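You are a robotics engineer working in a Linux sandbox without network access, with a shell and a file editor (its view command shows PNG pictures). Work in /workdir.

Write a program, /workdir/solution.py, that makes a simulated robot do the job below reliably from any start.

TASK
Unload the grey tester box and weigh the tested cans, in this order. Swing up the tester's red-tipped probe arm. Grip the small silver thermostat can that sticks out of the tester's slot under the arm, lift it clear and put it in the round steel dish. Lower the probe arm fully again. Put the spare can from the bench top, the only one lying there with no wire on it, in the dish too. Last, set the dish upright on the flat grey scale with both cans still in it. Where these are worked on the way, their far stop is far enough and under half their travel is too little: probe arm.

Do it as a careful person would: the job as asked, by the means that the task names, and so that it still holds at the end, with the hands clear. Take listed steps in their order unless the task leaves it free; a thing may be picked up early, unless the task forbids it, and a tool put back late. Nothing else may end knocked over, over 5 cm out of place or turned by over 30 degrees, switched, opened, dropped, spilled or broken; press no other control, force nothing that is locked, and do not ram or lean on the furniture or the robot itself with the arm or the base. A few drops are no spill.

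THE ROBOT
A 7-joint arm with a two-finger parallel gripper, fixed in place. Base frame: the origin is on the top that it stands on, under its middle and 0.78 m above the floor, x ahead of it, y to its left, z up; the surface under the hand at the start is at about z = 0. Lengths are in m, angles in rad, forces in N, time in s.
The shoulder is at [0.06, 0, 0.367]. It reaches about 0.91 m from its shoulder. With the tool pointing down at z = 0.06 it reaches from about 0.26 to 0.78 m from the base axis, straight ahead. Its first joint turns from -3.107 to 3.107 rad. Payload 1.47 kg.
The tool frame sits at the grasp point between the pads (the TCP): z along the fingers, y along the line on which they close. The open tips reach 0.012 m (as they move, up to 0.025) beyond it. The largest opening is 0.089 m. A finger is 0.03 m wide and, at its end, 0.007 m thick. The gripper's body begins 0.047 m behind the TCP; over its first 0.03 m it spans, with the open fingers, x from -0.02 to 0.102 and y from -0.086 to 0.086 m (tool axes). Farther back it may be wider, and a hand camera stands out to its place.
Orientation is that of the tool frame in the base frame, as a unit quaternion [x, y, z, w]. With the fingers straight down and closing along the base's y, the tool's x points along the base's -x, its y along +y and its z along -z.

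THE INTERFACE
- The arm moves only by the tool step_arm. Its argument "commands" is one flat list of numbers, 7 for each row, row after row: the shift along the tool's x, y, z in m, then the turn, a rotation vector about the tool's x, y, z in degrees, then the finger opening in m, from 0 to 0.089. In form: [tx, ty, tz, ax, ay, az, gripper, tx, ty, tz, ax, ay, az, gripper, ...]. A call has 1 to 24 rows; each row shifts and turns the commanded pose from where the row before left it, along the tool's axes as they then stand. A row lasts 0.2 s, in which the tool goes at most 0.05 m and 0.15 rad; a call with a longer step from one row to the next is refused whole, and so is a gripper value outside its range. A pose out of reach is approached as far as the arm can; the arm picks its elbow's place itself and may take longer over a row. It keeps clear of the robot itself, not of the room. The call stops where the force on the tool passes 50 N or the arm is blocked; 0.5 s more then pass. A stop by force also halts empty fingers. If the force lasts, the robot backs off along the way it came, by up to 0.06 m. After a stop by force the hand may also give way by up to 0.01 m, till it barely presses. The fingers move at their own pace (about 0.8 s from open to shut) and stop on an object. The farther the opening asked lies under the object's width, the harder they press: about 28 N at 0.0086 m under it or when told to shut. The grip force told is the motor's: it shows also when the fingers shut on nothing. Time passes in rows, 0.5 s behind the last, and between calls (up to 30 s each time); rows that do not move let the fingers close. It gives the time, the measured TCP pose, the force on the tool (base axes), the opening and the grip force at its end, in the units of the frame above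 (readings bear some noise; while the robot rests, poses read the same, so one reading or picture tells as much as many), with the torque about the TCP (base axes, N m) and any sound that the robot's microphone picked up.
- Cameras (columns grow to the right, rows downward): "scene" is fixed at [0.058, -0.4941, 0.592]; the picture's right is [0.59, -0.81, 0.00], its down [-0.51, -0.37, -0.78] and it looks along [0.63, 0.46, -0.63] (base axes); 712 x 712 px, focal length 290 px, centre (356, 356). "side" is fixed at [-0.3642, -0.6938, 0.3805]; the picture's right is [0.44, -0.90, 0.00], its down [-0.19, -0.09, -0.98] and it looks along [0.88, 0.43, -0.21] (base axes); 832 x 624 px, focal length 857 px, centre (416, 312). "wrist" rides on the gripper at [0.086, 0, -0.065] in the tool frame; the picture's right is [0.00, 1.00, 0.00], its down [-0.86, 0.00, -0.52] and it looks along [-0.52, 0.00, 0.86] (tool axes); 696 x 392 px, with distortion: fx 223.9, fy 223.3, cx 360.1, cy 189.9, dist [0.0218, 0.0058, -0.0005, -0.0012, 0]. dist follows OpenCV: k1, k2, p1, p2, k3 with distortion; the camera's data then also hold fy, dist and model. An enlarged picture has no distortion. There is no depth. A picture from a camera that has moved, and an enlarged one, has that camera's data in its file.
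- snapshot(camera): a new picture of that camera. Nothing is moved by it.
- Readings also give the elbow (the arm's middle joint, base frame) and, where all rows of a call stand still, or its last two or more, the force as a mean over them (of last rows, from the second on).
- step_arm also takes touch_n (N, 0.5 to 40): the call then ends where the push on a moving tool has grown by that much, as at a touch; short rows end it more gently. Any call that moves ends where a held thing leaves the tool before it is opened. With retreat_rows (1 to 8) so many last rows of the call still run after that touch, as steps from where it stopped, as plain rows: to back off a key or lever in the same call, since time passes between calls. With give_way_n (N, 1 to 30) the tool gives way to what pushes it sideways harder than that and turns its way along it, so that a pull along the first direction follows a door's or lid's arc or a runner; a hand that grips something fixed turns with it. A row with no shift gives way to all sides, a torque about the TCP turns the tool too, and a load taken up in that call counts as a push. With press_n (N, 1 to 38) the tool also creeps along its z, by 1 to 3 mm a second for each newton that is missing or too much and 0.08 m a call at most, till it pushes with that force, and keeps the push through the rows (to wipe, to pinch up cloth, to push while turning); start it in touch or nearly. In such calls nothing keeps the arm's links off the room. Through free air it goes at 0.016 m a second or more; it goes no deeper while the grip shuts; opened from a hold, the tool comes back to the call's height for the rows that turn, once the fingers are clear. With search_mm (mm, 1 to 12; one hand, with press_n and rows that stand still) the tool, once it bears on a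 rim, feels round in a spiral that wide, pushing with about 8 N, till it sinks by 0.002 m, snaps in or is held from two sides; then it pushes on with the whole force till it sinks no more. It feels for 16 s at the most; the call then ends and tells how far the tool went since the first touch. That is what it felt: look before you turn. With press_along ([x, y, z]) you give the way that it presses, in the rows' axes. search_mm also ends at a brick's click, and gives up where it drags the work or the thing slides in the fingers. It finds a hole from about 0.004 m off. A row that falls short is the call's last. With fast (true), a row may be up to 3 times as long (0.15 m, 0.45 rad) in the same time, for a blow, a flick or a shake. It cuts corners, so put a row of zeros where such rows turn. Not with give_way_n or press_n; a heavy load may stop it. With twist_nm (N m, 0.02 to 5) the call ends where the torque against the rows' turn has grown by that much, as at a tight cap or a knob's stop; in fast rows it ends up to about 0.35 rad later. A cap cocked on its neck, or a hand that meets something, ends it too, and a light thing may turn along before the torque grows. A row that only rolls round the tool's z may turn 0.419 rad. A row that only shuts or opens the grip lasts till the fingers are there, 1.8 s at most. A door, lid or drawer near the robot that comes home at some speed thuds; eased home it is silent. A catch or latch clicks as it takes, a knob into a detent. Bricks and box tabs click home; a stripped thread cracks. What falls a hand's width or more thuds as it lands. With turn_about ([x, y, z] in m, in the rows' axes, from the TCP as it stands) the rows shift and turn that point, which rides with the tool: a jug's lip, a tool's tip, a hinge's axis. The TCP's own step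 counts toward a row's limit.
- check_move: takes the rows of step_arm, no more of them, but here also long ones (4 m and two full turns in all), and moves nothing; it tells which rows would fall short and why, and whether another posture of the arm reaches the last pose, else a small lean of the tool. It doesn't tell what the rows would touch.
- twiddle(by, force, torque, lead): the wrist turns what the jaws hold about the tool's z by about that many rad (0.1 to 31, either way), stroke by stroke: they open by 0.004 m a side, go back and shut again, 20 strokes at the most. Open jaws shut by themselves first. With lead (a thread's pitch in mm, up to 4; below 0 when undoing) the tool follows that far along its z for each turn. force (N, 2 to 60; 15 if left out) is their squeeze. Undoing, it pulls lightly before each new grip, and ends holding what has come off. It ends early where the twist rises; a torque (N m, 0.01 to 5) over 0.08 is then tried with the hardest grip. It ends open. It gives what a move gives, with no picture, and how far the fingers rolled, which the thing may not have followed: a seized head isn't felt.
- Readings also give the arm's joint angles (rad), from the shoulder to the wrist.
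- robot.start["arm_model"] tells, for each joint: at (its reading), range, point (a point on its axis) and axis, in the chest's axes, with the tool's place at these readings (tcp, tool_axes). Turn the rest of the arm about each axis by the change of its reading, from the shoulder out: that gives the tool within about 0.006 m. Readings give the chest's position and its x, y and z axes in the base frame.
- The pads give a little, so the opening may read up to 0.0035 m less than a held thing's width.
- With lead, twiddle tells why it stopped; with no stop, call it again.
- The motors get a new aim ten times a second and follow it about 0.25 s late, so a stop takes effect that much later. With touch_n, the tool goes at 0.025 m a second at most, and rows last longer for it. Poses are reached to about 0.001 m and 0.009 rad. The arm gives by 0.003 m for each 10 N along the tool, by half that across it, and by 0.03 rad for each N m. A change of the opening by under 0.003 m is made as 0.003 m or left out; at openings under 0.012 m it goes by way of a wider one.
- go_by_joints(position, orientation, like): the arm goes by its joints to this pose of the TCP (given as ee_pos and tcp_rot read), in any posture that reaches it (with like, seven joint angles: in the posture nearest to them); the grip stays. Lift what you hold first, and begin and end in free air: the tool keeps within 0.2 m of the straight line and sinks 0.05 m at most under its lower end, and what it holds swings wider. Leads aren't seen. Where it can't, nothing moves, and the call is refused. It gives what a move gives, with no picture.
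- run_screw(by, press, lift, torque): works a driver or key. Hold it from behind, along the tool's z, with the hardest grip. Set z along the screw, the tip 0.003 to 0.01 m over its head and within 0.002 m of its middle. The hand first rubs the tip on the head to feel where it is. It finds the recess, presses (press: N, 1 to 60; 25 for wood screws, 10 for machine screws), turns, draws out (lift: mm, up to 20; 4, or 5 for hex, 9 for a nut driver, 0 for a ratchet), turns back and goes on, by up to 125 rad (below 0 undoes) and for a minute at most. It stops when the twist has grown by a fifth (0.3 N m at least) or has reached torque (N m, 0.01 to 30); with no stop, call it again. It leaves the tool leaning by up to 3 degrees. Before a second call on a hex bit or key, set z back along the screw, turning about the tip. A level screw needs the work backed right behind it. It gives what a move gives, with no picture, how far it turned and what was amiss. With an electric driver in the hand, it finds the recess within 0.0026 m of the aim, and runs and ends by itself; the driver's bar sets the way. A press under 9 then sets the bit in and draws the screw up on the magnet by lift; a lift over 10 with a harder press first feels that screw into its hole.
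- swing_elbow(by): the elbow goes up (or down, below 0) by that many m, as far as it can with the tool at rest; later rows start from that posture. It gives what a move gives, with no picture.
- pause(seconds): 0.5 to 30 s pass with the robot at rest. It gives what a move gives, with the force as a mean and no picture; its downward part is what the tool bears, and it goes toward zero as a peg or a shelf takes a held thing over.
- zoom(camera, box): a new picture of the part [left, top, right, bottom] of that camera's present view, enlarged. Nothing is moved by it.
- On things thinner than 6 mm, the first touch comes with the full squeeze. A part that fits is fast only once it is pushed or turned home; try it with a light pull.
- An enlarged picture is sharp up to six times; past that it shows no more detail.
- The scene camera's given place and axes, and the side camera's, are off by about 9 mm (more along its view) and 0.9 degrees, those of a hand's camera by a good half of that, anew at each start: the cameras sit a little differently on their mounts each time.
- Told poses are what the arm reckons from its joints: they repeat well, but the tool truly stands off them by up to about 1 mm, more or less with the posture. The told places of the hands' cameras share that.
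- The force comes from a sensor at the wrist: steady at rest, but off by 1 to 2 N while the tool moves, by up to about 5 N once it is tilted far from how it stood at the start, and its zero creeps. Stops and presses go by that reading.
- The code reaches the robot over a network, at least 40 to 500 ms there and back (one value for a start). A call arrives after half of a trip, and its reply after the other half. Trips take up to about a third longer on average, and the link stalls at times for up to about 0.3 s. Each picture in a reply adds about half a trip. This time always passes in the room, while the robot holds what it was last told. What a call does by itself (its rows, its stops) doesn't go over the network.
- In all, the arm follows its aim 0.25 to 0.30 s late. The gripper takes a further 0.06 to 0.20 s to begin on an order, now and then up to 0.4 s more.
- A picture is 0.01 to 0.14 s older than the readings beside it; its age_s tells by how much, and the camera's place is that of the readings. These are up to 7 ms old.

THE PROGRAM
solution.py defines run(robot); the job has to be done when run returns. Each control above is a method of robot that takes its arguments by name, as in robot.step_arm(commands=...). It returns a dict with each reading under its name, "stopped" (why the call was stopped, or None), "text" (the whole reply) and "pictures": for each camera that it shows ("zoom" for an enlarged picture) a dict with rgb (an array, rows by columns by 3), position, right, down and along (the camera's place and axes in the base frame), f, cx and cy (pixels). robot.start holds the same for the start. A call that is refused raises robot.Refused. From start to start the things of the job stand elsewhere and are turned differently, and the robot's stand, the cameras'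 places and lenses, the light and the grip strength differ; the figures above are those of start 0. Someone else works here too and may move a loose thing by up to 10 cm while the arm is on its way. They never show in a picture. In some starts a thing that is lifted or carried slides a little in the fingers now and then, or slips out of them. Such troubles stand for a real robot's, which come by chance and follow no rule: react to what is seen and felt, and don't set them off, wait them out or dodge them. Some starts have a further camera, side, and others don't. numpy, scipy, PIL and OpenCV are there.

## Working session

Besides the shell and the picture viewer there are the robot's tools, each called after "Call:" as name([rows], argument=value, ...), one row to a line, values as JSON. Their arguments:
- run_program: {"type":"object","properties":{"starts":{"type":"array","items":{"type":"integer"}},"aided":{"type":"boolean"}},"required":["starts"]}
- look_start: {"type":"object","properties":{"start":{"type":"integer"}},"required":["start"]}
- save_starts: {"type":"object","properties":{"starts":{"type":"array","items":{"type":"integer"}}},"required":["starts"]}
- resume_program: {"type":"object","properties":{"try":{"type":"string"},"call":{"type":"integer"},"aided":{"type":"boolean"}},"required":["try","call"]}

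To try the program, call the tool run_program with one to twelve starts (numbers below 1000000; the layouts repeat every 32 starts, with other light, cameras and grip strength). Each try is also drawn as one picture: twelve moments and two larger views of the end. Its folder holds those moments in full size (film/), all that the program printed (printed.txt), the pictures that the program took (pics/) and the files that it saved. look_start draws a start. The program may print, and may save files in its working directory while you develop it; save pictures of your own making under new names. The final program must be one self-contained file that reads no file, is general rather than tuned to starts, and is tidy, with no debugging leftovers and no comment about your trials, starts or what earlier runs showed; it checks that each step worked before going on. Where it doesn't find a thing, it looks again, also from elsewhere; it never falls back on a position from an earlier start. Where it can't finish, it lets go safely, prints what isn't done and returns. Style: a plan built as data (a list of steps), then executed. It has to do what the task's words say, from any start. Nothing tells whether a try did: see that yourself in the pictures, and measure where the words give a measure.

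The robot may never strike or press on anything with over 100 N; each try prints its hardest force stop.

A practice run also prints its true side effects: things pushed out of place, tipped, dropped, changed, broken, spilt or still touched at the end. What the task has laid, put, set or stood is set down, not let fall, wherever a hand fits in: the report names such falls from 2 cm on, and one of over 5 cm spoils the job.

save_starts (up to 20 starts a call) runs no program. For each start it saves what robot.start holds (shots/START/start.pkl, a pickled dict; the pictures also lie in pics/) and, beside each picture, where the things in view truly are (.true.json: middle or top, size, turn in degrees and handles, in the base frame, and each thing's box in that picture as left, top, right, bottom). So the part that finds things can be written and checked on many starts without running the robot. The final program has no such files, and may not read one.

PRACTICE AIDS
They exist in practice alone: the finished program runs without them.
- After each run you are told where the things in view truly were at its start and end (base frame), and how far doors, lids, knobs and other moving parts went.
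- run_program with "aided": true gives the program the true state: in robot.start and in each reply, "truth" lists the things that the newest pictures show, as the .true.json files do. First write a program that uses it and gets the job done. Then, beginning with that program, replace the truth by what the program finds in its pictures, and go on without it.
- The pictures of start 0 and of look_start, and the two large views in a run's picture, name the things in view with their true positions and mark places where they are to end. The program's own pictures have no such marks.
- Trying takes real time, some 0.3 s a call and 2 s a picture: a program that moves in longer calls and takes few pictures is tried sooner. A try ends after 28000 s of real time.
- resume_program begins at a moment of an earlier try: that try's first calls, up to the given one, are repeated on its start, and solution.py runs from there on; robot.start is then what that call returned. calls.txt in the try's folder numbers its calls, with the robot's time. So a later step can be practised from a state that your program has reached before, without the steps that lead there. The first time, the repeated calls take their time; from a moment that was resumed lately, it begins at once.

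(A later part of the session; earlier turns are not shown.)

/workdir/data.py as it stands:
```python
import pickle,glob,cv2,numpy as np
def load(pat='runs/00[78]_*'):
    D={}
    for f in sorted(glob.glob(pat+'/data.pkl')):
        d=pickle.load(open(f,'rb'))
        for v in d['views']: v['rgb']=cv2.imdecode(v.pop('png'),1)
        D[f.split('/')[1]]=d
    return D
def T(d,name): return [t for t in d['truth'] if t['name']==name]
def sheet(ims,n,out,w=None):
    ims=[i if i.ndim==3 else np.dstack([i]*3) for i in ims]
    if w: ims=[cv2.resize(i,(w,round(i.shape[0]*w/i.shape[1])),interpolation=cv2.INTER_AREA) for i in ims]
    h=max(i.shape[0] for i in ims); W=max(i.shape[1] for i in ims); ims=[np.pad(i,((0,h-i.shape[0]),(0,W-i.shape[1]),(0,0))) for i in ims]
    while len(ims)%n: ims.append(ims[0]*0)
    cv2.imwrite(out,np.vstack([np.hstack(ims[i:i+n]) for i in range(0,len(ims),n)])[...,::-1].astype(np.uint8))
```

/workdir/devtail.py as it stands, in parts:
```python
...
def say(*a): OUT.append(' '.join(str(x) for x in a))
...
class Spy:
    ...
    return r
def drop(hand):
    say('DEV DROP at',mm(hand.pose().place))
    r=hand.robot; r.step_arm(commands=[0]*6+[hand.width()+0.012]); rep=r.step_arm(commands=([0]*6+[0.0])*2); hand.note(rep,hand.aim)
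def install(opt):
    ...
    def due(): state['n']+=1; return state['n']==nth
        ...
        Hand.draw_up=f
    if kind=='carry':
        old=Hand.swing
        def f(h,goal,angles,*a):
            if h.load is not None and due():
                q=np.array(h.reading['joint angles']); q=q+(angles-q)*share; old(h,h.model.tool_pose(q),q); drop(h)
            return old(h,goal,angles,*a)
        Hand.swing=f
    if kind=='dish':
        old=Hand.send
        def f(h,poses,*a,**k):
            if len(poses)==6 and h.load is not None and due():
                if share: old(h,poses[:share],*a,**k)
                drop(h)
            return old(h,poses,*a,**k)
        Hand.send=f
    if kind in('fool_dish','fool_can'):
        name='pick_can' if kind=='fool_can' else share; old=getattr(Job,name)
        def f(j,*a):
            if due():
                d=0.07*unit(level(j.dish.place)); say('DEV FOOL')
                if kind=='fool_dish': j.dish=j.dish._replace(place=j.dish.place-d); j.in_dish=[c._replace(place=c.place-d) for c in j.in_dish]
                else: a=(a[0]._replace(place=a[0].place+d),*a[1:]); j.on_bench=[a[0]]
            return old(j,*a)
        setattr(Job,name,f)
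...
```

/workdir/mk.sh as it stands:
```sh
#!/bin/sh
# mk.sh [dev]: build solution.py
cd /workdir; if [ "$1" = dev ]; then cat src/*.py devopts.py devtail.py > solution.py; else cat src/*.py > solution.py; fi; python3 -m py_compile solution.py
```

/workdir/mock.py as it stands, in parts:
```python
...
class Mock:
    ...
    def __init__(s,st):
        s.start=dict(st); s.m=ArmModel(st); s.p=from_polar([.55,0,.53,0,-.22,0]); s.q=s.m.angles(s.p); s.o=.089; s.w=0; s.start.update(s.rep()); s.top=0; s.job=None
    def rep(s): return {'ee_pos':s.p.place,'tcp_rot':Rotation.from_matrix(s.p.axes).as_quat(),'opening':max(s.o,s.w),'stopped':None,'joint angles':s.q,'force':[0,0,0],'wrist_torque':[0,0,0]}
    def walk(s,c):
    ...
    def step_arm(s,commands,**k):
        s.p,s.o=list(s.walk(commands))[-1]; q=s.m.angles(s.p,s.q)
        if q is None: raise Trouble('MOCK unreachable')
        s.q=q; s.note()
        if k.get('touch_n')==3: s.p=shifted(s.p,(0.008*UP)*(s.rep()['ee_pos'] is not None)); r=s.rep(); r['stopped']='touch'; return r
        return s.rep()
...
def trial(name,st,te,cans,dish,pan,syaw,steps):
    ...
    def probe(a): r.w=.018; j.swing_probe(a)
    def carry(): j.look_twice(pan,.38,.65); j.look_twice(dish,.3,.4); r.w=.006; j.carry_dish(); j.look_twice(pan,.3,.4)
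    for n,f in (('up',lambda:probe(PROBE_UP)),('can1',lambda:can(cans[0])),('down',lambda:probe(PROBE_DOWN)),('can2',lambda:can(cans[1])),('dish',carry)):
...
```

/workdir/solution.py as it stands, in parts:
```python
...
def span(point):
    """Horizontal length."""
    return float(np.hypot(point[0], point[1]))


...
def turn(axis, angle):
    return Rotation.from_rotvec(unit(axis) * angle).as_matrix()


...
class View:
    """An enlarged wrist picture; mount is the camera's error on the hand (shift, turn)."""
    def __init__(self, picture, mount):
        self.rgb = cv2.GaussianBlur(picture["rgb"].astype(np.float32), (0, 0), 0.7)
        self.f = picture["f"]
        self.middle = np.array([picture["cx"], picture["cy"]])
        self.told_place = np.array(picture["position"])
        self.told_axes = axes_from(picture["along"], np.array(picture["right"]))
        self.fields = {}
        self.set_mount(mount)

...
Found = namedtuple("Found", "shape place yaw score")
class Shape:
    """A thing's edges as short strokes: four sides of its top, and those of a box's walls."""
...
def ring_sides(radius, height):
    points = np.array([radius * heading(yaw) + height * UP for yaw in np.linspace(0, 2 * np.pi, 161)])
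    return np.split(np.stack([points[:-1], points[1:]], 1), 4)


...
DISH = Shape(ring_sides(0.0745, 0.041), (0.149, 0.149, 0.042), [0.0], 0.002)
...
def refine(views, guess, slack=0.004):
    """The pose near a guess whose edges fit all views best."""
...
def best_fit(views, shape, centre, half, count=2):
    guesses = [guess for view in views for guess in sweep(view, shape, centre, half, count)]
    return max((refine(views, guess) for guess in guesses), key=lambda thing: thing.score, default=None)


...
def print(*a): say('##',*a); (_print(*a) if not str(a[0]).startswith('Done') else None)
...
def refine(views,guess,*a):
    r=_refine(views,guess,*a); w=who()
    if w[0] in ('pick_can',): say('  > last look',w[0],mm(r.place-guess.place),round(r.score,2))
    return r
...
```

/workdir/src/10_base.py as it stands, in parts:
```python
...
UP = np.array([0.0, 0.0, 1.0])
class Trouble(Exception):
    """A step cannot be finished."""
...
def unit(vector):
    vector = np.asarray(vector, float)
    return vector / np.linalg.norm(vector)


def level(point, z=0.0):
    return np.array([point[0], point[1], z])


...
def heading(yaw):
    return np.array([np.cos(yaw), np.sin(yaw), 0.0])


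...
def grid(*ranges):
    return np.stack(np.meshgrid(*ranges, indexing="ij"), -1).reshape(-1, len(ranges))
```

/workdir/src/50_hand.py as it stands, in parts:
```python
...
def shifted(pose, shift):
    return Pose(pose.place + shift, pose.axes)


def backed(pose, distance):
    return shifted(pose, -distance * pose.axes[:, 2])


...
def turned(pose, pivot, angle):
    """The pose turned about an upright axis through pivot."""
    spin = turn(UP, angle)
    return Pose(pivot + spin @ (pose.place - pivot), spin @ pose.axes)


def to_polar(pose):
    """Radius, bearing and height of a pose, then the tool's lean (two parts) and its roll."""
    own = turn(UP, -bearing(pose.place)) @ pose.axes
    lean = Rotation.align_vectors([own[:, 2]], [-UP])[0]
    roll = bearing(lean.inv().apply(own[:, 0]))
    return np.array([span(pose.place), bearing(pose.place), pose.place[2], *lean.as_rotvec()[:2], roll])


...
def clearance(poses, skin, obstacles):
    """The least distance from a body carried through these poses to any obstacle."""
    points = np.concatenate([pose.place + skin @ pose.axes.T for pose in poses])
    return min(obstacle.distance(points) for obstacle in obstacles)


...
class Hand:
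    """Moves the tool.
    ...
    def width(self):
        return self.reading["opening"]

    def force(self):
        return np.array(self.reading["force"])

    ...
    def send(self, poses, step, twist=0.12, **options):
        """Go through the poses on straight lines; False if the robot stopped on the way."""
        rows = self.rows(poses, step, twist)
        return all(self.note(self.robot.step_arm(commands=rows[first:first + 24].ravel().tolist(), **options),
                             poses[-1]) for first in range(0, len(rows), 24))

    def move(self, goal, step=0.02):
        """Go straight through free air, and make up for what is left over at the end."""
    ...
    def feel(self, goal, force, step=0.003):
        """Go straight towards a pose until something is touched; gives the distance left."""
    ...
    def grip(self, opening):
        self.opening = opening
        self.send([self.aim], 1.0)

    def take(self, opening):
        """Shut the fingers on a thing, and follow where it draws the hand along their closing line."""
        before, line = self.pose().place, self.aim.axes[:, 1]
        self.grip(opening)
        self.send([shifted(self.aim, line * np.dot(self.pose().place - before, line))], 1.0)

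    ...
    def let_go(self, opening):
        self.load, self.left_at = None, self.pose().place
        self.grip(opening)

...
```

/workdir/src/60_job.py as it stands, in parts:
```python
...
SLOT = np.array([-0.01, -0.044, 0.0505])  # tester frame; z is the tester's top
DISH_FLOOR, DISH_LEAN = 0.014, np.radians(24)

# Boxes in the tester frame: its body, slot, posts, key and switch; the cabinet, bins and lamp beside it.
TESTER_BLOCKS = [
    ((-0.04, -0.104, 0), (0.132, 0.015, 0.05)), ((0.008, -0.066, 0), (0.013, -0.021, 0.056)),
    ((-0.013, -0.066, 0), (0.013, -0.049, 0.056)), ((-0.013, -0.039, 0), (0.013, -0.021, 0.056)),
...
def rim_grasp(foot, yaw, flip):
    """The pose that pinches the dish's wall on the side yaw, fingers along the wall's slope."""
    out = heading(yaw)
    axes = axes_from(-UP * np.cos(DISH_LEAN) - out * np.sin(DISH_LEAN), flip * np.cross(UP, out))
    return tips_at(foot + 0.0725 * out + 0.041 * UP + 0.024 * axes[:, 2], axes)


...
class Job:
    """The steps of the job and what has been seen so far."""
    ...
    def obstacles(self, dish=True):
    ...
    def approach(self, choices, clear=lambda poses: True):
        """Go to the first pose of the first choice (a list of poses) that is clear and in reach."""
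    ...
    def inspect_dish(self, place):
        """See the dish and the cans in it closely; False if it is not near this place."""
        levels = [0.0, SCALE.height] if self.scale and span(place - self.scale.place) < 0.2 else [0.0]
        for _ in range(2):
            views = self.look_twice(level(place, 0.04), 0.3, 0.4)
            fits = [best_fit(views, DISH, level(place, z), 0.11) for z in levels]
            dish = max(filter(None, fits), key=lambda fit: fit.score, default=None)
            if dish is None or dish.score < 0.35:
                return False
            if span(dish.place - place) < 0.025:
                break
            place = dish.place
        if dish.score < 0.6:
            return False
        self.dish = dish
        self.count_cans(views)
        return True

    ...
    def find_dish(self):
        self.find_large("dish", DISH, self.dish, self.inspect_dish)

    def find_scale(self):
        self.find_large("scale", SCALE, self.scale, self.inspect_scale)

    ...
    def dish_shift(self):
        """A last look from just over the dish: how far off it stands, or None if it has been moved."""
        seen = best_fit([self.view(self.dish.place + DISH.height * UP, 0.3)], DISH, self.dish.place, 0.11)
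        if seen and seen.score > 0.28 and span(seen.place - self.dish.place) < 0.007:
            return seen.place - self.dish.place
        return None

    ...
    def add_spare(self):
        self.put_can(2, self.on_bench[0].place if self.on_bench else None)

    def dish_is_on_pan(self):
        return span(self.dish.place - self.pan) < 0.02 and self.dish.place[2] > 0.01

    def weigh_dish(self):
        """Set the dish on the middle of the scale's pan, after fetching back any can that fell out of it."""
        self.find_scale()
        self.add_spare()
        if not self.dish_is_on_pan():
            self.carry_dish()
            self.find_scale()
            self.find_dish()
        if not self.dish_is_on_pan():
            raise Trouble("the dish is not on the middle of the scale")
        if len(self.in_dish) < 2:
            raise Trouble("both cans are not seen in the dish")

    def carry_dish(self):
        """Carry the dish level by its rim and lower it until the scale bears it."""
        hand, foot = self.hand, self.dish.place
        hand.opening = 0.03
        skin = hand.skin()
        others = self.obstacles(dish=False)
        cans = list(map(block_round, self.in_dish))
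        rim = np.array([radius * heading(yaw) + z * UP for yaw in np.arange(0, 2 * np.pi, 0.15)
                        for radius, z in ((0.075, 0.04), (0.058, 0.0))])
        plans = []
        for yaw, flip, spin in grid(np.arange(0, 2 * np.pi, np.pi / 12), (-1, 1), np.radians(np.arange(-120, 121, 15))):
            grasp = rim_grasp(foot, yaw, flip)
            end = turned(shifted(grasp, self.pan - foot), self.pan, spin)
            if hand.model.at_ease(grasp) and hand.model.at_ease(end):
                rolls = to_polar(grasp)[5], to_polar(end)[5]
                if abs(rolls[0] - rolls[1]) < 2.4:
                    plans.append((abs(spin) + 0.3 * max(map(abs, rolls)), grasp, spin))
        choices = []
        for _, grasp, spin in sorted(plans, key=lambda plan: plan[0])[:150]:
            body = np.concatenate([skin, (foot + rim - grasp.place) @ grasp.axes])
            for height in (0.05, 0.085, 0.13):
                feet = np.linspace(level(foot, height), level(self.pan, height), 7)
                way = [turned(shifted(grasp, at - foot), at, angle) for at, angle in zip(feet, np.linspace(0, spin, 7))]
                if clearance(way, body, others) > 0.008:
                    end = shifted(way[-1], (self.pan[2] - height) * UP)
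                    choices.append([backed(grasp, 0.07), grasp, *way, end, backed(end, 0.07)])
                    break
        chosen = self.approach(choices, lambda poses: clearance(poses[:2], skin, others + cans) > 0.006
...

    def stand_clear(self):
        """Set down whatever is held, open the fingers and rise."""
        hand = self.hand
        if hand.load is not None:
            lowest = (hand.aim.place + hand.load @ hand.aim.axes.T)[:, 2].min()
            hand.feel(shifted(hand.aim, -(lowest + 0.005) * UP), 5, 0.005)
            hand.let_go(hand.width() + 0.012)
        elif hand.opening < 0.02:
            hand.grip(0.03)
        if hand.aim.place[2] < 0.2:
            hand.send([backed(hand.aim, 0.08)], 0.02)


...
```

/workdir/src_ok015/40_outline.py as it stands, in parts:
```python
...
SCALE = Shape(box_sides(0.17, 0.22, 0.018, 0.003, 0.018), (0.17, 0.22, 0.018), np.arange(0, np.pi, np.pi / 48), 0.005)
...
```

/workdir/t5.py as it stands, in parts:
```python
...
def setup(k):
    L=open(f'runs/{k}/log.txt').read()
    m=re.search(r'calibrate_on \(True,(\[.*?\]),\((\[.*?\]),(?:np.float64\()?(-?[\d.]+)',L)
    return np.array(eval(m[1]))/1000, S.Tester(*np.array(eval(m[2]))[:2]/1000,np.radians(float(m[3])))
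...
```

```bash
cd /workdir && python3 - <<'E'
def sub(f,a,b):
    s=open(f).read(); assert s.count(a)==1,(f,a,s.count(a)); open(f,'w').write(s.replace(a,b))
f='src/60_job.py'
s=open(f).read(); a=s.index('    def weigh_dish(self'); b=s.index('    def stand_clear')
open(f,'w').write(s[:a]+'''    def weigh_dish(self):
        """Set the dish on the middle of the scale's pan, after fetching back any can that fell out of it."""
        self.find_dish()
        if len(self.in_dish) < 2 and self.dish.place[2] != ASKEW:
            self.add_spare()
        self.find_scale()
        if not self.dish_is_on_pan():
            self.carry_dish(*self.grip_dish())
            self.find_scale()
            self.find_dish()
        if not self.dish_is_on_pan():
            raise Trouble("the dish is not on the middle of the scale")
        if len(self.in_dish) < 2:
            raise Trouble("both cans are not seen in the dish")

    def dish_routes(self, skin, obstacles):
        """Level ways to the pan, least turning first: the poses from before the grasp to after the release."""
        foot, at_ease = self.dish.place, self.hand.model.at_ease
        plans = []
        for yaw, flip, spin in grid(np.arange(0, 2 * np.pi, np.pi / 12), (-1, 1), np.radians(np.arange(-120, 121, 15))):
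            grasp = rim_grasp(foot, yaw, flip)
            end = turned(shifted(grasp, self.pan - foot), self.pan, spin)
            if at_ease(grasp) and at_ease(end):
                rolls = to_polar(grasp)[5], to_polar(end)[5]
                if abs(rolls[0] - rolls[1]) < 2.4:
                    plans.append((abs(spin) + 0.3 * max(map(abs, rolls)), grasp, spin))
        routes = []
        for _, grasp, spin in sorted(plans, key=lambda plan: plan[0])[:150]:
            body = np.concatenate([skin, (foot + DISH_SKIN - grasp.place) @ grasp.axes])
            for height in (0.05, 0.085, 0.13):
                feet = np.linspace(level(foot, height), level(self.pan, height), 10)
                way = [turned(shifted(grasp, at - foot), at, angle) for at, angle in zip(feet, np.linspace(0, spin, 10))]
                if clearance(way, body, obstacles) > 0.008:
                    end = shifted(way[-1], (self.pan[2] - height) * UP)
                    routes.append([backed(grasp, 0.07), grasp, *way, end, backed(end, 0.07)])
                    break
        return routes

    def grip_dish(self):
        """Pinch the dish's wall; gives the way to over the pan and the pose on it."""
        hand = self.hand
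        hand.opening = 0.03
        skin, others = hand.skin(), self.obstacles(dish=False)
        cans = list(map(block_round, self.in_dish))
        routes = self.dish_routes(skin, others)
        chosen = self.approach(routes, lambda poses: clearance(poses[:2], skin, others + cans) > 0.006
                               and clearance(poses[-2:], skin, others) > 0.008)
        _, grasp, *way, end, _ = routes[chosen]
        body = (self.dish.place + DISH_SKIN - grasp.place) @ grasp.axes
        shift = self.dish_shift()
        if shift is None:
            raise Trouble("the dish is no longer where it was seen")
        grasp = shifted(grasp, shift)
        hand.move(backed(grasp, 0.034))
        short = hand.feel(grasp, 4)
        if short < 0.01:
            hand.take(0)
        if short >= 0.01 or not 0.002 < hand.width() < 0.012:
            hand.grip(0.03)
            hand.move(backed(grasp, 0.07))
            raise Trouble("the fingers missed the dish's rim")
        hand.load = body
        return [backed(pose, short) for pose in way], backed(end, short)

    def carry_dish(self, way, end):
        """Carry the dish for as long as it hangs free, and lower it until something bears it."""
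        hand = self.hand
        standing = hand.force()[2]
        hand.send(way[:1], 0.008)
        hanging = hand.force()[2]
        for pose in way[1:]:
            if hand.force()[2] > min(hanging + 1.5, standing - 1):
                raise Trouble("the dish does not hang free")
            hand.send([pose], 0.015, 0.07)
        for depth in np.arange(0.004, 0.03, 0.004):
            if hand.feel(shifted(end, -depth * UP), 8) > 0 or hand.force()[2] > hanging + 2:
                break
        hand.let_go(0.026)
        self.dish, self.in_dish = self.dish._replace(place=self.pan), []
        hand.move(backed(hand.aim, 0.07), step=0.015)

'''+s[b:])
sub(f,'''DISH_FLOOR, DISH_LEAN = 0.014, np.radians(24)
''','''DISH_FLOOR, DISH_LEAN = 0.014, np.radians(24)
DISH_SKIN = np.array([radius * heading(yaw) + z * UP for yaw in np.arange(0, 2 * np.pi, 0.15)
                      for radius, z in ((0.075, 0.04), (0.058, 0.0))])
ASKEW = SCALE.height / 2  # the level of a dish that stands with one side on the scale
''')
sub(f,'levels = [0.0, SCALE.height] if','levels = [0.0, ASKEW, SCALE.height] if')
f='devtail.py'
sub(f,'''r.step_arm(commands=[0]*6+[hand.width()+0.012]);''','''r.step_arm(commands=[0]*6+[hand.width()+wide]);''')
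sub(f,'def drop(hand):','def drop(hand,wide=0.012):')
s=open(f).read(); a=s.index("    if kind=='dish':"); b=s.index("    if kind in('fool_dish'")
open(f,'w').write(s[:a]+'''    if kind in('dish','dishfall'):
        old=Hand.send
        def f(h,poses,*a,**k):
            r=old(h,poses,*a,**k)
            if a==(0.015,0.07) and due(): drop(h,0.012 if kind=='dish' else 0.06)
            return r
        Hand.send=f
    if kind=='fool_scale':
        old=Job.grip_dish
        def f(j):
            if due(): d=share*unit(level(j.dish.place-j.pan)); j.pan=j.pan+d; j.scale=j.scale._replace(place=j.scale.place+d); say('DEV FOOL')
            return old(j)
        Job.grip_dish=f
'''+s[b:])
sub('mock.py','j.carry_dish();','j.carry_dish(*j.grip_dish());')
sub('mock.py',"'force':[0,0,0]","'force':[0,0,-3.0*(s.job is not None and s.job.hand.load is not None and s.p.place[2]>0.07) if hasattr(s,'job') else 0]")
E
sed -i 's/s.o=.089; s.w=0; s.start/s.o=.089; s.w=0; s.job=None; s.start/' mock.py
python3 mock.py layouts 0 1; grep -n "Done: put the spare" -A2 runs/016_start64/log.txt runs/016_start97/log.txt runs/016_start295/log.txt| cut -c1-150; grep -B3 "Done: put the spare" runs/016_start64/log.txt runs/016_start97/log.txt runs/016_start295/log.txt| cut -c1-90
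```

```text
0 te0.77 d[0.49, -0.43] c[0.25, -0.13]170 p0.84 | up 0s | can1(30) z111 3s | down 1s | can2(0) z80 2s | dish z50 4s
1 te0.69 d[0.34, 0.02] c[0.46, -0.08]93 p0.74 | up 1s | can1(30) z111 3s | down 1s | can2(0) z65 2s | dish z50 5s
runs/016_start64/log.txt:72:## Done: put the spare can in the dish
runs/016_start64/log.txt-73-  > 199 inspect_scale (True,'[579.8,-600.9,0.0] 135 h0.018 s1.01','')
runs/016_start64/log.txt-74-  > 207 count_cans ['[480.0,-440.3,14.0] 135 h0.018 s0.77','[518.3,-426.8,14.0] 169 h0.018 s0.74']
--
runs/016_start97/log.txt:73:## Done: put the spare can in the dish
runs/016_start97/log.txt-74-  > 197 inspect_scale (True,'[738.1,35.1,0.0] -0 h0.018 s0.99','')
runs/016_start97/log.txt-75-  > 206 count_cans ['[362.0,24.6,14.0] 149 h0.018 s0.83','[314.1,23.9,14.0] 1 h0.018 s0.70']
--
runs/016_start295/log.txt:79:## Done: put the spare can in the dish
runs/016_start295/log.txt-80-  > 194 inspect_scale (True,'[761.8,-13.3,0.0] 0 h0.018 s0.98','')
runs/016_start295/log.txt-81-  > 203 count_cans ['[574.7,1.4,14.0] -1 h0.018 s0.97','[535.7,-19.7,14.0] 40 h0.018 s0.73']
runs/016_start64/log.txt-182 t252.3 move/lay_in_dish/put_can [518.8,-427.7,111.0] F [0.0,0
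runs/016_start64/log.txt-  > 191 count_cans ['[480.1,-440.3,14.0] 135 h0.018 s0.77','[518.
runs/016_start64/log.txt-  > 191 inspect_dish (True,'[493.1,-428.0,0.0] 0 h0.042 s0.77',''
runs/016_start64/log.txt:## Done: put the spare can in the dish
--
runs/016_start97/log.txt-179 t280.9 move/lay_in_dish/put_can [313.4,24.3,111.2] F [-0.8,-0
runs/016_start97/log.txt-  > 188 count_cans ['[362.3,24.4,14.0] 149 h0.018 s0.80','[313.9,
runs/016_start97/log.txt-  > 188 inspect_dish (True,'[343.5,24.8,0.0] 0 h0.042 s0.80','')
runs/016_start97/log.txt:## Done: put the spare can in the dish
--
runs/016_start295/log.txt-176 t265.7 move/lay_in_dish/put_can [537.0,-20.2,110.2] F [-0.3,
runs/016_start295/log.txt-  > 185 count_cans ['[574.7,1.3,14.0] -1 h0.018 s0.99','[536.0,-
runs/016_start295/log.txt-  > 185 inspect_dish (True,'[556.0,0.0,0.0] 0 h0.042 s0.81','')
runs/016_start295/log.txt:## Done: put the spare can in the dish
```

```bash
cd /workdir && cat > devopts.py <<'E'
OPTS=[((0.557,-0.002),[('dishfall',5,0)]),        # layout 7
      ((0.342,0.025),[('dishfall',6,0)]),             # layout 1
      ((0.492,-0.428),[('dish',2,0)]),           # layout 0
      ((0.336,-0.426),[('fool_scale',1,0.095)]),  # layout 2
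]
E
./mk.sh dev
```

```text
(no output)
```

Call:
run_program(starts=[295,97,64,130], aided=true)

```text
start 295: the program ran to its end; ended at 634 s after 558 calls; force stops 0; side effects: none; picture: runs/022_start295/film.png
truly, at the start (base frame, m): probe arm middle [0.575, 0.195, 0.081], turned to -3.0 degrees (shut -3.0, open 100.0); thermostat can middle [0.565, 0.205, 0.06], turned 0.0 degrees; steel parts dish middle [0.557, -0.002, 0.021], turned 101.0 degrees; thermostat can middle [0.31, -0.063, 0.009], turned -141.0 degrees; counting scale pan top [0.763, 0.003, 0.018], turned 0.0 degrees; top left small parts cabinet drawer middle [0.485, 0.475, 0.248], slid to 0.0 (shut 0.0, open 0.125); second left small parts cabinet drawer middle [0.485, 0.475, 0.175], slid to 0.0 (shut 0.0, open 0.125); sleeve middle [0.327, 0.235, 0.009], turned -29.0 degrees; sleeve middle [0.331, 0.197, 0.019], turned 17.0 degrees; sleeve middle [0.322, 0.218, 0.011], turned 113.0 degrees; sleeve middle [0.334, 0.243, 0.006], turned -92.0 degrees; green parts bin middle [0.3, 0.444, 0.063], turned 0.0 degrees; sleeve middle [0.351, 0.243, 0.005], turned -94.0 degrees; sleeve middle [0.324, 0.223, 0.006], turned -89.0 degrees; thermostat middle [0.199, 0.277, 0.009], turned 82.0 degrees; sleeve middle [0.317, 0.187, 0.008], turned -77.0 degrees
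truly, at the end (base frame, m): probe arm middle [0.575, 0.195, 0.081], turned to -3.0 degrees (shut -3.0, open 100.0); thermostat can middle [0.619, 0.023, 0.02], turned 21.0 degrees; steel parts dish middle [0.663, 0.014, 0.035], turned 96.0 degrees; thermostat can middle [0.621, -0.005, 0.016], turned -71.0 degrees; counting scale pan top [0.763, 0.003, 0.018], turned 0.0 degrees; thermostat middle [0.216, 0.209, 0.009], turned 91.0 degrees; sleeve middle [0.331, 0.197, 0.019], turned 17.0 degrees; sleeve middle [0.322, 0.218, 0.011], turned 113.0 degrees; sleeve middle [0.289, 0.197, 0.002], turned 62.0 degrees; sleeve middle [0.317, 0.187, 0.008], turned -77.0 degrees; sleeve middle [0.311, 0.173, 0.006], turned 104.0 degrees; sleeve middle [0.327, 0.235, 0.009], turned -29.0 degrees; sleeve middle [0.307, 0.204, 0.002], turned -111.0 degrees; thermostat middle [0.209, 0.135, 0.009], turned 92.0 degrees; thermostat middle [0.176, 0.173, 0.009], turned 97.0 degrees; sleeve middle [0.324, 0.223, 0.006], turned -89.0 degrees
truly, parts that move: probe arm turns from -3 (shut) to 100 (open) degrees: -3 at the start, -3 to 100 on the way, -3 at the end; top left small parts cabinet drawer slides from 0 (shut) to 125 (open) mm: 0 at the start, 0 to 0 on the way, 0 at the end; second left small parts cabinet drawer slides from 0 (shut) to 125 (open) mm: 0 at the start, 0 to 0 on the way, 0 at the end; top second small parts cabinet drawer slides from 0 (shut) to 125 (open) mm: 0 at the start, 0 to 0 on the way, 0 at the end; test key slides from 0 (shut) to 4 (open) mm: -0 at the start, -0 to -0 on the way, -0 at the end; tester power switch slides from 0 (shut) to 18 (open) mm: 0 at the start, 0 to 0 on the way, 0 at the end; top third small parts cabinet drawer slides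 from 0 (shut) to 125 (open) mm: 0 at the start, 0 to 0 on the way, 0 at the end; second second small parts cabinet drawer slides from 0 (shut) to 125 (open) mm: 0 at the start, 0 to 0 on the way, 0 at the end
set the dish on the scale: it slipped out of the fingers
set the dish on the scale: no clear pose is in reach
set the dish on the scale: no clear pose is in reach
set the dish on the scale: no clear pose is in reach
set the dish on the scale: no clear pose is in reach
set the dish on the scale: no clear pose is in reach
Not done: set the dish on the scale

start 97: the program ran to its end; ended at 500 s after 351 calls; force stops 0; side effects: none; picture: runs/022_start97/film.png
truly, at the start (base frame, m): probe arm middle [0.625, 0.245, 0.081], turned to -3.0 degrees (shut -3.0, open 100.0); thermostat can middle [0.615, 0.255, 0.06], turned 0.0 degrees; steel parts dish middle [0.342, 0.025, 0.021], turned 12.0 degrees; thermostat can middle [0.455, -0.079, 0.009], turned -87.0 degrees; counting scale pan top [0.738, 0.053, 0.018], turned 0.0 degrees; top left small parts cabinet drawer middle [0.535, 0.525, 0.248], slid to 0.0 (shut 0.0, open 0.125); second left small parts cabinet drawer middle [0.535, 0.525, 0.175], slid to 0.0 (shut 0.0, open 0.125); green parts bin middle [0.35, 0.494, 0.063], turned 0.0 degrees; top second small parts cabinet drawer middle [0.632, 0.525, 0.248], slid to 0.0 (shut 0.0, open 0.125); third left small parts cabinet drawer middle [0.535, 0.525, 0.102], slid to 0.0 (shut 0.0, open 0.125); sleeve middle [0.377, 0.285, 0.009], turned -29.0 degrees; sleeve middle [0.384, 0.293, 0.006], turned -92.0 degrees; sleeve middle [0.381, 0.247, 0.019], turned 17.0 degrees; sleeve middle [0.372, 0.268, 0.011], turned 113.0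 degrees; sleeve middle [0.401, 0.293, 0.005], turned -94.0 degrees; sleeve middle [0.374, 0.273, 0.006], turned -89.0 degrees
truly, at the end (base frame, m): probe arm middle [0.625, 0.245, 0.081], turned to -3.0 degrees (shut -3.0, open 100.0); thermostat can middle [0.736, 0.014, 0.037], turned -34.0 degrees; steel parts dish middle [0.745, 0.05, 0.039], turned 14.0 degrees; thermostat can middle [0.71, 0.023, 0.041], turned 29.0 degrees; counting scale pan top [0.738, 0.053, 0.018], turned 0.0 degrees; counting scale middle [0.738, 0.035, 0.009], turned 0.0 degrees; tester power switch middle [0.73, 0.22, 0.058], slid to 0.0 (shut 0.0, open 0.018); test key middle [0.685, 0.23, 0.055], slid to -0.0 (shut 0.0, open 0.004); counting scale tare button middle [0.793, -0.051, 0.019], slid to -0.0 (shut 0.0, open 0.002); marker pen middle [0.818, 0.23, 0.009], turned 90.0 degrees; sleeve middle [0.421, 0.262, 0.005], turned -92.0 degrees; sleeve middle [0.413, 0.264, 0.007], turned 37.0 degrees; insulating tape middle [0.808, 0.36, 0.01], turned 0.0 degrees; sleeve middle [0.381, 0.247, 0.019], turned 17.0 degrees
truly, parts that move: probe arm turns from -3 (shut) to 100 (open) degrees: -3 at the start, -3 to 100 on the way, -3 at the end; top left small parts cabinet drawer slides from 0 (shut) to 125 (open) mm: 0 at the start, 0 to 0 on the way, 0 at the end; second left small parts cabinet drawer slides from 0 (shut) to 125 (open) mm: 0 at the start, 0 to 0 on the way, 0 at the end; top second small parts cabinet drawer slides from 0 (shut) to 125 (open) mm: 0 at the start, 0 to 0 on the way, 0 at the end; third left small parts cabinet drawer slides from 0 (shut) to 125 (open) mm: 0 at the start, 0 to 0 on the way, 0 at the end; test key slides from 0 (shut) to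 4 (open) mm: -0 at the start, -0 to -0 on the way, -0 at the end; tester power switch slides from 0 (shut) to 18 (open) mm: 0 at the start, 0 to 0 on the way, 0 at the end; top third small parts cabinet drawer slides from 0 (shut) to 125 (open) mm: 0 at the start, 0 to 0 on the way, 0 at the end
set the dish on the scale: it slipped out of the fingers
set the dish on the scale: the dish is not on the middle of the scale

start 64: the program ran to its end; ended at 419 s after 322 calls; force stops 0; side effects: none; picture: runs/022_start64/film.png
truly, at the start (base frame, m): probe arm middle [0.651, -0.374, 0.081], turned to -3.0 degrees (shut -3.0, open 100.0); thermostat can middle [0.651, -0.36, 0.06], turned -45.0 degrees; steel parts dish middle [0.492, -0.428, 0.021], turned -127.0 degrees; thermostat can middle [0.248, -0.126, 0.009], turned -10.0 degrees; counting scale pan top [0.593, -0.588, 0.018], turned -45.0 degrees; thermostat middle [0.349, -0.158, 0.009], turned 47.0 degrees; thermostat middle [0.353, -0.108, 0.009], turned 52.0 degrees; sleeve middle [0.448, -0.203, 0.006], turned 59.0 degrees; sleeve middle [0.462, -0.198, 0.008], turned -122.0 degrees; sleeve middle [0.479, -0.201, 0.019], turned -28.0 degrees; sleeve middle [0.45, -0.171, 0.002], turned 17.0 degrees; thermostat middle [0.407, -0.111, 0.009], turned 46.0 degrees; sleeve middle [0.468, -0.179, 0.002], turned -156.0 degrees; sleeve middle [0.488, -0.18, 0.011], turned 68.0 degrees
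truly, at the end (base frame, m): probe arm middle [0.651, -0.374, 0.081], turned to -3.0 degrees (shut -3.0, open 100.0); thermostat can middle [0.566, -0.637, 0.041], turned -35.0 degrees; steel parts dish middle [0.596, -0.593, 0.039], turned -124.0 degrees; thermostat can middle [0.586, -0.639, 0.041], turned -38.0 degrees; counting scale pan top [0.594, -0.589, 0.018], turned -45.0 degrees; counting scale middle [0.581, -0.602, 0.009], turned -45.0 degrees; test key middle [0.683, -0.428, 0.055], slid to -0.0 (shut 0.0, open 0.004); tester power switch middle [0.707, -0.466, 0.058], slid to 0.0 (shut 0.0, open 0.018); counting scale tare button middle [0.558, -0.701, 0.019], slid to -0.0 (shut 0.0, open 0.002); marker pen middle [0.774, -0.519, 0.009], turned 45.0 degrees; sleeve middle [0.518, -0.218, 0.005], turned -137.0 degrees; sleeve middle [0.514, -0.211, 0.007], turned -8.0 degrees; sleeve middle [0.479, -0.201, 0.019], turned -28.0 degrees; sleeve middle [0.462, -0.198, 0.008], turned -122.0 degrees; sleeve middle [0.448, -0.203, 0.006], turned 59.0 degrees; sleeve middle [0.526, -0.182, 0.005], turned -139.0 degrees
truly, parts that move: probe arm turns from -3 (shut) to 100 (open) degrees: -3 at the start, -3 to 100 on the way, -3 at the end; top left small parts cabinet drawer slides from 0 (shut) to 125 (open) mm: 0 at the start, 0 to 0 on the way, 0 at the end; second left small parts cabinet drawer slides from 0 (shut) to 125 (open) mm: 0 at the start, 0 to 0 on the way, 0 at the end; top second small parts cabinet drawer slides from 0 (shut) to 125 (open) mm: 0 at the start, 0 to 0 on the way, 0 at the end; test key slides from 0 (shut) to 4 (open) mm: -0 at the start, -0 to -0 on the way, -0 at the end; top third small parts cabinet drawer slides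 from 0 (shut) to 125 (open) mm: 0 at the start, 0 to 0 on the way, 0 at the end; tester power switch slides from 0 (shut) to 18 (open) mm: 0 at the start, 0 to 0 on the way, 0 at the end; second second small parts cabinet drawer slides from 0 (shut) to 125 (open) mm: 0 at the start, 0 to 0 on the way, 0 at the end
set the dish on the scale: the dish does not hang free
set the dish on the scale: the dish is no longer where it was seen

start 130: the program ran to its end; ended at 627 s after 525 calls; force stops 0; side effects: none; picture: runs/022_start130/film.png
truly, at the start (base frame, m): probe arm middle [0.58, -0.304, 0.081], turned to -3.0 degrees (shut -3.0, open 100.0); thermostat can middle [0.58, -0.29, 0.06], turned -45.0 degrees; steel parts dish middle [0.336, -0.426, 0.021], turned -45.0 degrees; thermostat can middle [0.178, -0.165, 0.009], turned -18.0 degrees; counting scale pan top [0.511, -0.506, 0.018], turned -45.0 degrees; green parts bin middle [0.561, 0.067, 0.063], turned -45.0 degrees; top left small parts cabinet drawer middle [0.714, -0.042, 0.248], slid to 0.0 (shut 0.0, open 0.125); red parts bin middle [0.413, 0.215, 0.063], turned -45.0 degrees; thermostat middle [0.372, 0.02, 0.009], turned 37.0 degrees; second left small parts cabinet drawer middle [0.714, -0.042, 0.175], slid to 0.0 (shut 0.0, open 0.125); thermostat middle [0.323, 0.02, 0.009], turned 54.0 degrees; thermostat middle [0.336, -0.04, 0.009], turned 46.0 degrees; sleeve middle [0.433, -0.1, 0.009], turned -74.0 degrees; sleeve middle [0.443, -0.1, 0.006], turned -137.0 degrees; third left small parts cabinet drawer middle [0.714, -0.042, 0.102], slid to 0.0 (shut 0.0, open 0.125); sleeve middle [0.417, -0.109, 0.011], turned 68.0 degrees
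truly, at the end (base frame, m): probe arm middle [0.58, -0.304, 0.081], turned to -3.0 degrees (shut -3.0, open 100.0); thermostat can middle [0.387, -0.429, 0.021], turned -39.0 degrees; steel parts dish middle [0.416, -0.462, 0.035], turned -49.0 degrees; thermostat can middle [0.378, -0.447, 0.017], turned -8.0 degrees; counting scale pan top [0.511, -0.506, 0.018], turned -45.0 degrees; bench lamp middle [0.149, 0.375, 0.228], turned -45.0 degrees
truly, parts that move: probe arm turns from -3 (shut) to 100 (open) degrees: -3 at the start, -3 to 100 on the way, -3 at the end; top left small parts cabinet drawer slides from 0 (shut) to 125 (open) mm: 0 at the start, 0 to 0 on the way, 0 at the end; second left small parts cabinet drawer slides from 0 (shut) to 125 (open) mm: 0 at the start, 0 to 0 on the way, 0 at the end; third left small parts cabinet drawer slides from 0 (shut) to 125 (open) mm: 0 at the start, 0 to 0 on the way, 0 at the end; top second small parts cabinet drawer slides from 0 (shut) to 125 (open) mm: 0 at the start, 0 to 0 on the way, 0 at the end; second second small parts cabinet drawer slides from 0 (shut) to 125 (open) mm: 0 at the start, 0 to 0 on the way, 0 at the end; top third small parts cabinet drawer slides from 0 (shut) to 125 (open) mm: 0 at the start, 0 to 0 on the way, 0 at the end; second third small parts cabinet drawer slides from 0 (shut) to 125 (open) mm: 0 at the start, 0 to 0 on the way, 0 at the end
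set the dish on the scale: no clear pose is in reach
set the dish on the scale: no clear pose is in reach
set the dish on the scale: no clear pose is in reach
set the dish on the scale: no clear pose is in reach
set the dish on the scale: no clear pose is in reach
set the dish on the scale: no clear pose is in reach
Not done: set the dish on the scale
```

```bash
cd /workdir; for s in 295 130; do awk '/DEV/{f=1} f' runs/022_start$s/log.txt | grep -v "carry_dish\|grip_dish" | cut -c1-170 | head -14; echo; done; for s in 97 64; do awk '/DEV/{f=1} f' runs/022_start$s/log.txt | grep  "##\|inspect_dish\|dish_shift" | cut -c1-170 | head -14; echo; done
```

```text
DEV DROP at [651.0,72.7,92.1]
## set the dish on the scale: it slipped out of the fingers
228 t330.0 f/grip/stand_clear [651.2,73.2,92.3] F [-0.2,1.2,0.2] T [-0.15,-0.02,0.0] g 0.03  
229 t331.6 f/stand_clear [642.3,104.1,166.1] F [-0.3,1.2,0.2] T [-0.16,-0.03,0.0] g 0.03  
  > 239 inspect_dish (False,'[556.1,0.0,0.0] 0 h0.042 s0.81','true [0.663,0.014,0.035] 96.0 tilt 21 err 107.8')
  > 255 inspect_dish (False,'[556.1,0.0,0.0] 0 h0.042 s0.81','true [0.663,0.014,0.035] 96.0 tilt 21 err 107.8')
  > 263 inspect_dish (False,'[556.1,0.0,0.0] 0 h0.042 s0.81','true [0.663,0.014,0.035] 96.0 tilt 21 err 107.8')
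  > 288 inspect_dish (False,'[556.1,0.0,0.0] 0 h0.042 s0.81','true [0.663,0.014,0.035] 96.0 tilt 21 err 107.8')
  > 296 inspect_dish (False,'[556.1,0.0,0.0] 0 h0.042 s0.81','true [0.663,0.014,0.035] 96.0 tilt 21 err 107.8')
## set the dish on the scale: no clear pose is in reach
  > 313 inspect_dish (False,'[556.1,0.0,0.0] 0 h0.042 s0.81','true [0.663,0.014,0.035] 96.0 tilt 21 err 107.8')
  > 329 inspect_dish (False,'[556.1,0.0,0.0] 0 h0.042 s0.81','true [0.663,0.014,0.035] 96.0 tilt 21 err 107.8')
  > 337 inspect_dish (False,'[556.1,0.0,0.0] 0 h0.042 s0.81','true [0.663,0.014,0.035] 96.0 tilt 21 err 107.8')
  > 362 inspect_dish (False,'[556.1,0.0,0.0] 0 h0.042 s0.81','true [0.663,0.014,0.035] 96.0 tilt 21 err 107.8')

DEV FOOL
  > 214 dish_shift [-2.5,-1.3,0.0]
  > 242 inspect_scale (False,'[412.1,-478.4,0.0] 135 h0.018 s0.96','true [0.498,-0.519,0.009] -45.0 tilt 0 err 95.0')
  > 258 inspect_scale (True,'[498.7,-517.7,0.0] 135 h0.018 s0.76','true [0.498,-0.519,0.009] -45.0 tilt 0 err 1.5')
  > 266 inspect_dish (False,'[424.9,-465.7,18.0] 0 h0.042 s0.87','true [0.416,-0.462,0.035] -49.0 tilt 22 err 9.6')
  > 282 inspect_dish (False,'[424.9,-465.7,18.0] 0 h0.042 s0.87','true [0.416,-0.462,0.035] -49.0 tilt 22 err 9.6')
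290 REFUSED go_by_joints ['swing','cross_to','approach','approach','look_from'] it found no way there; nothing moved
  > 307 inspect_dish (False,'[424.9,-465.7,18.0] 0 h0.042 s0.87','true [0.416,-0.462,0.035] -49.0 tilt 22 err 9.6')
314 REFUSED go_by_joints ['swing','cross_to','approach','approach','look_from'] it found no way there; nothing moved
  > 318 inspect_dish (False,'[424.9,-465.7,18.0] 0 h0.042 s0.87','true [0.416,-0.462,0.035] -49.0 tilt 22 err 9.6')
  > 329 inspect_dish (False,'[424.9,-465.7,18.0] 0 h0.042 s0.87','true [0.416,-0.462,0.035] -49.0 tilt 22 err 9.6')
338 REFUSED go_by_joints ['swing','cross_to','approach','approach','look_from'] it found no way there; nothing moved
  > 355 inspect_dish (False,'[424.9,-465.7,18.0] 0 h0.042 s0.87','true [0.416,-0.462,0.035] -49.0 tilt 22 err 9.6')
  > 374 inspect_dish (False,'[424.9,-465.7,18.0] 0 h0.042 s0.87','true [0.416,-0.462,0.035] -49.0 tilt 22 err 9.6')

## set the dish on the scale: it slipped out of the fingers
  > 245 inspect_dish (False,'[343.3,24.8,0.0] 0 h0.042 s0.81','true [0.604,0.058,0.025] 12.0 tilt 5 err 262.8')
  > 261 inspect_dish (False,'[343.3,24.8,0.0] 0 h0.042 s0.81','true [0.604,0.058,0.025] 12.0 tilt 5 err 262.8')
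  > 287 inspect_dish (True,'[603.1,57.3,9.0] 0 h0.042 s0.76','true [0.604,0.058,0.025] 12.0 tilt 5 err 1.1')
  > 300 dish_shift [-3.3,3.5,0.0]
  > 335 inspect_dish (True,'[746.4,48.2,9.0] 0 h0.042 s0.68','true [0.745,0.05,0.039] 14.0 tilt 0 err 2.3')
## set the dish on the scale: the dish is not on the middle of the scale
  > 343 inspect_dish (True,'[746.2,50.3,18.0] 0 h0.042 s0.77','true [0.745,0.05,0.039] 14.0 tilt 0 err 1.2')
## Done: set the dish on the scale
## Done: move the hand clear

## set the dish on the scale: the dish does not hang free
  > 251 inspect_dish (True,'[516.8,-472.9,9.0] 0 h0.042 s0.69','true [0.517,-0.473,0.025] -123.0 tilt 5 err 0.2')
  > 264 dish_shift None
## set the dish on the scale: the dish is no longer where it was seen
  > 274 inspect_dish (True,'[516.7,-469.6,0.0] 0 h0.042 s0.67','true [0.517,-0.473,0.025] -123.0 tilt 5 err 3.4')
  > 288 dish_shift [2.1,-0.8,0.0]
  > 322 inspect_dish (True,'[595.8,-592.8,18.0] 0 h0.042 s0.88','true [0.596,-0.593,0.039] -124.0 tilt 0 err 0.3')
## Done: set the dish on the scale
## Done: move the hand clear
```

```bash
cd /workdir && cat > t8.py <<'E'
import sys,re,time
from data import *
from t5 import setup
from solution import *
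def leaning(lean):
    ax=turn(heading(np.pi/2),lean); up=0.057*np.sin(lean)*UP
    sides=[s@ax.T+up for s in ring_sides(0.0745,0.041)]
    h=float(np.concatenate(sides)[...,2].mean())
    sh=Shape(sides,(0.149,0.149,h),np.arange(0,2*np.pi,np.pi/8),0.002); sh.lean=lean
    return sh
LS=[leaning(np.radians(a)) for a in (5,9,13,17,21,25)]
D=load('runs/022_*')
for k,d in D.items():
    mount,tester=setup(k); vs=[v for v in d['views'] if 'inspect_dish' in v['tag'].split()[:5] and 'count_cans' not in v['tag']]; n=0
    for a,b in list(zip(vs[::2],vs[1::2]))[3:]:
        tr=[t for t in a['truth'] if t['name']=='steel parts dish']
        if not tr or span(np.subtract(tr[0]['centre'],a['position']))>0.2 or n>3: continue
        n+=1; c=np.array(tr[0]['centre']); V=[View(a,mount),View(b,mount)]; t0=time.time()
        lv=[best_fit(V,DISH,level(c,z),0.11) for z in (0,0.018)]
        base=max(filter(None,lv),key=lambda f:f.score)
        t0=time.time()
        fits=[max((refine(V,Found(sh,level(base.place),yaw,0),0.012) for yaw in np.arange(0,2*np.pi,np.pi/2)+tester.yaw),key=lambda f:f.score) for sh in LS]
        print(k,a['n'],c,tr[0]['tilt'],'level',[f and round(f.score,2) for f in lv],'%.0f'%(1000*span(base.place-c)),'lean',[round(f.score,2) for f in fits],[(np.round(f.place[:2],3).tolist(),round(np.degrees(f.yaw))) for f in [max(fits,key=lambda f:f.score)]],round(time.time()-t0,1))
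E
python3 t8.py
```

```text
Traceback (most recent call last):
  File "/workdir/t8.py", line 22, in <module>
    fits=[max((refine(V,Found(sh,level(base.place),yaw,0),0.012) for yaw in np.arange(0,2*np.pi,np.pi/2)+tester.yaw),key=lambda f:f.score) for sh in LS]
          ~~~^^^^^^^^^^^^^^^^^^^^^^^^^^^^^^^^^^^^^^^^^^^^^^^^^^^^^^^^^^^^^^^^^^^^^^^^^^^^^^^^^^^^^^^^^^^^^^^^^^^^^^^^^^^^^^^^^^^^^^^^^^^^^
  File "/workdir/t8.py", line 22, in <genexpr>
    fits=[max((refine(V,Found(sh,level(base.place),yaw,0),0.012) for yaw in np.arange(0,2*np.pi,np.pi/2)+tester.yaw),key=lambda f:f.score) for sh in LS]
               ~~~~~~^^^^^^^^^^^^^^^^^^^^^^^^^^^^^^^^^^^^^^^^^^^
  File "/workdir/solution.py", line 1336, in refine
    if w[0] in ('pick_can',): say('  > last look',w[0],mm(r.place-guess.place),round(r.score,2))
       ~^^^
IndexError: list index out of range
```

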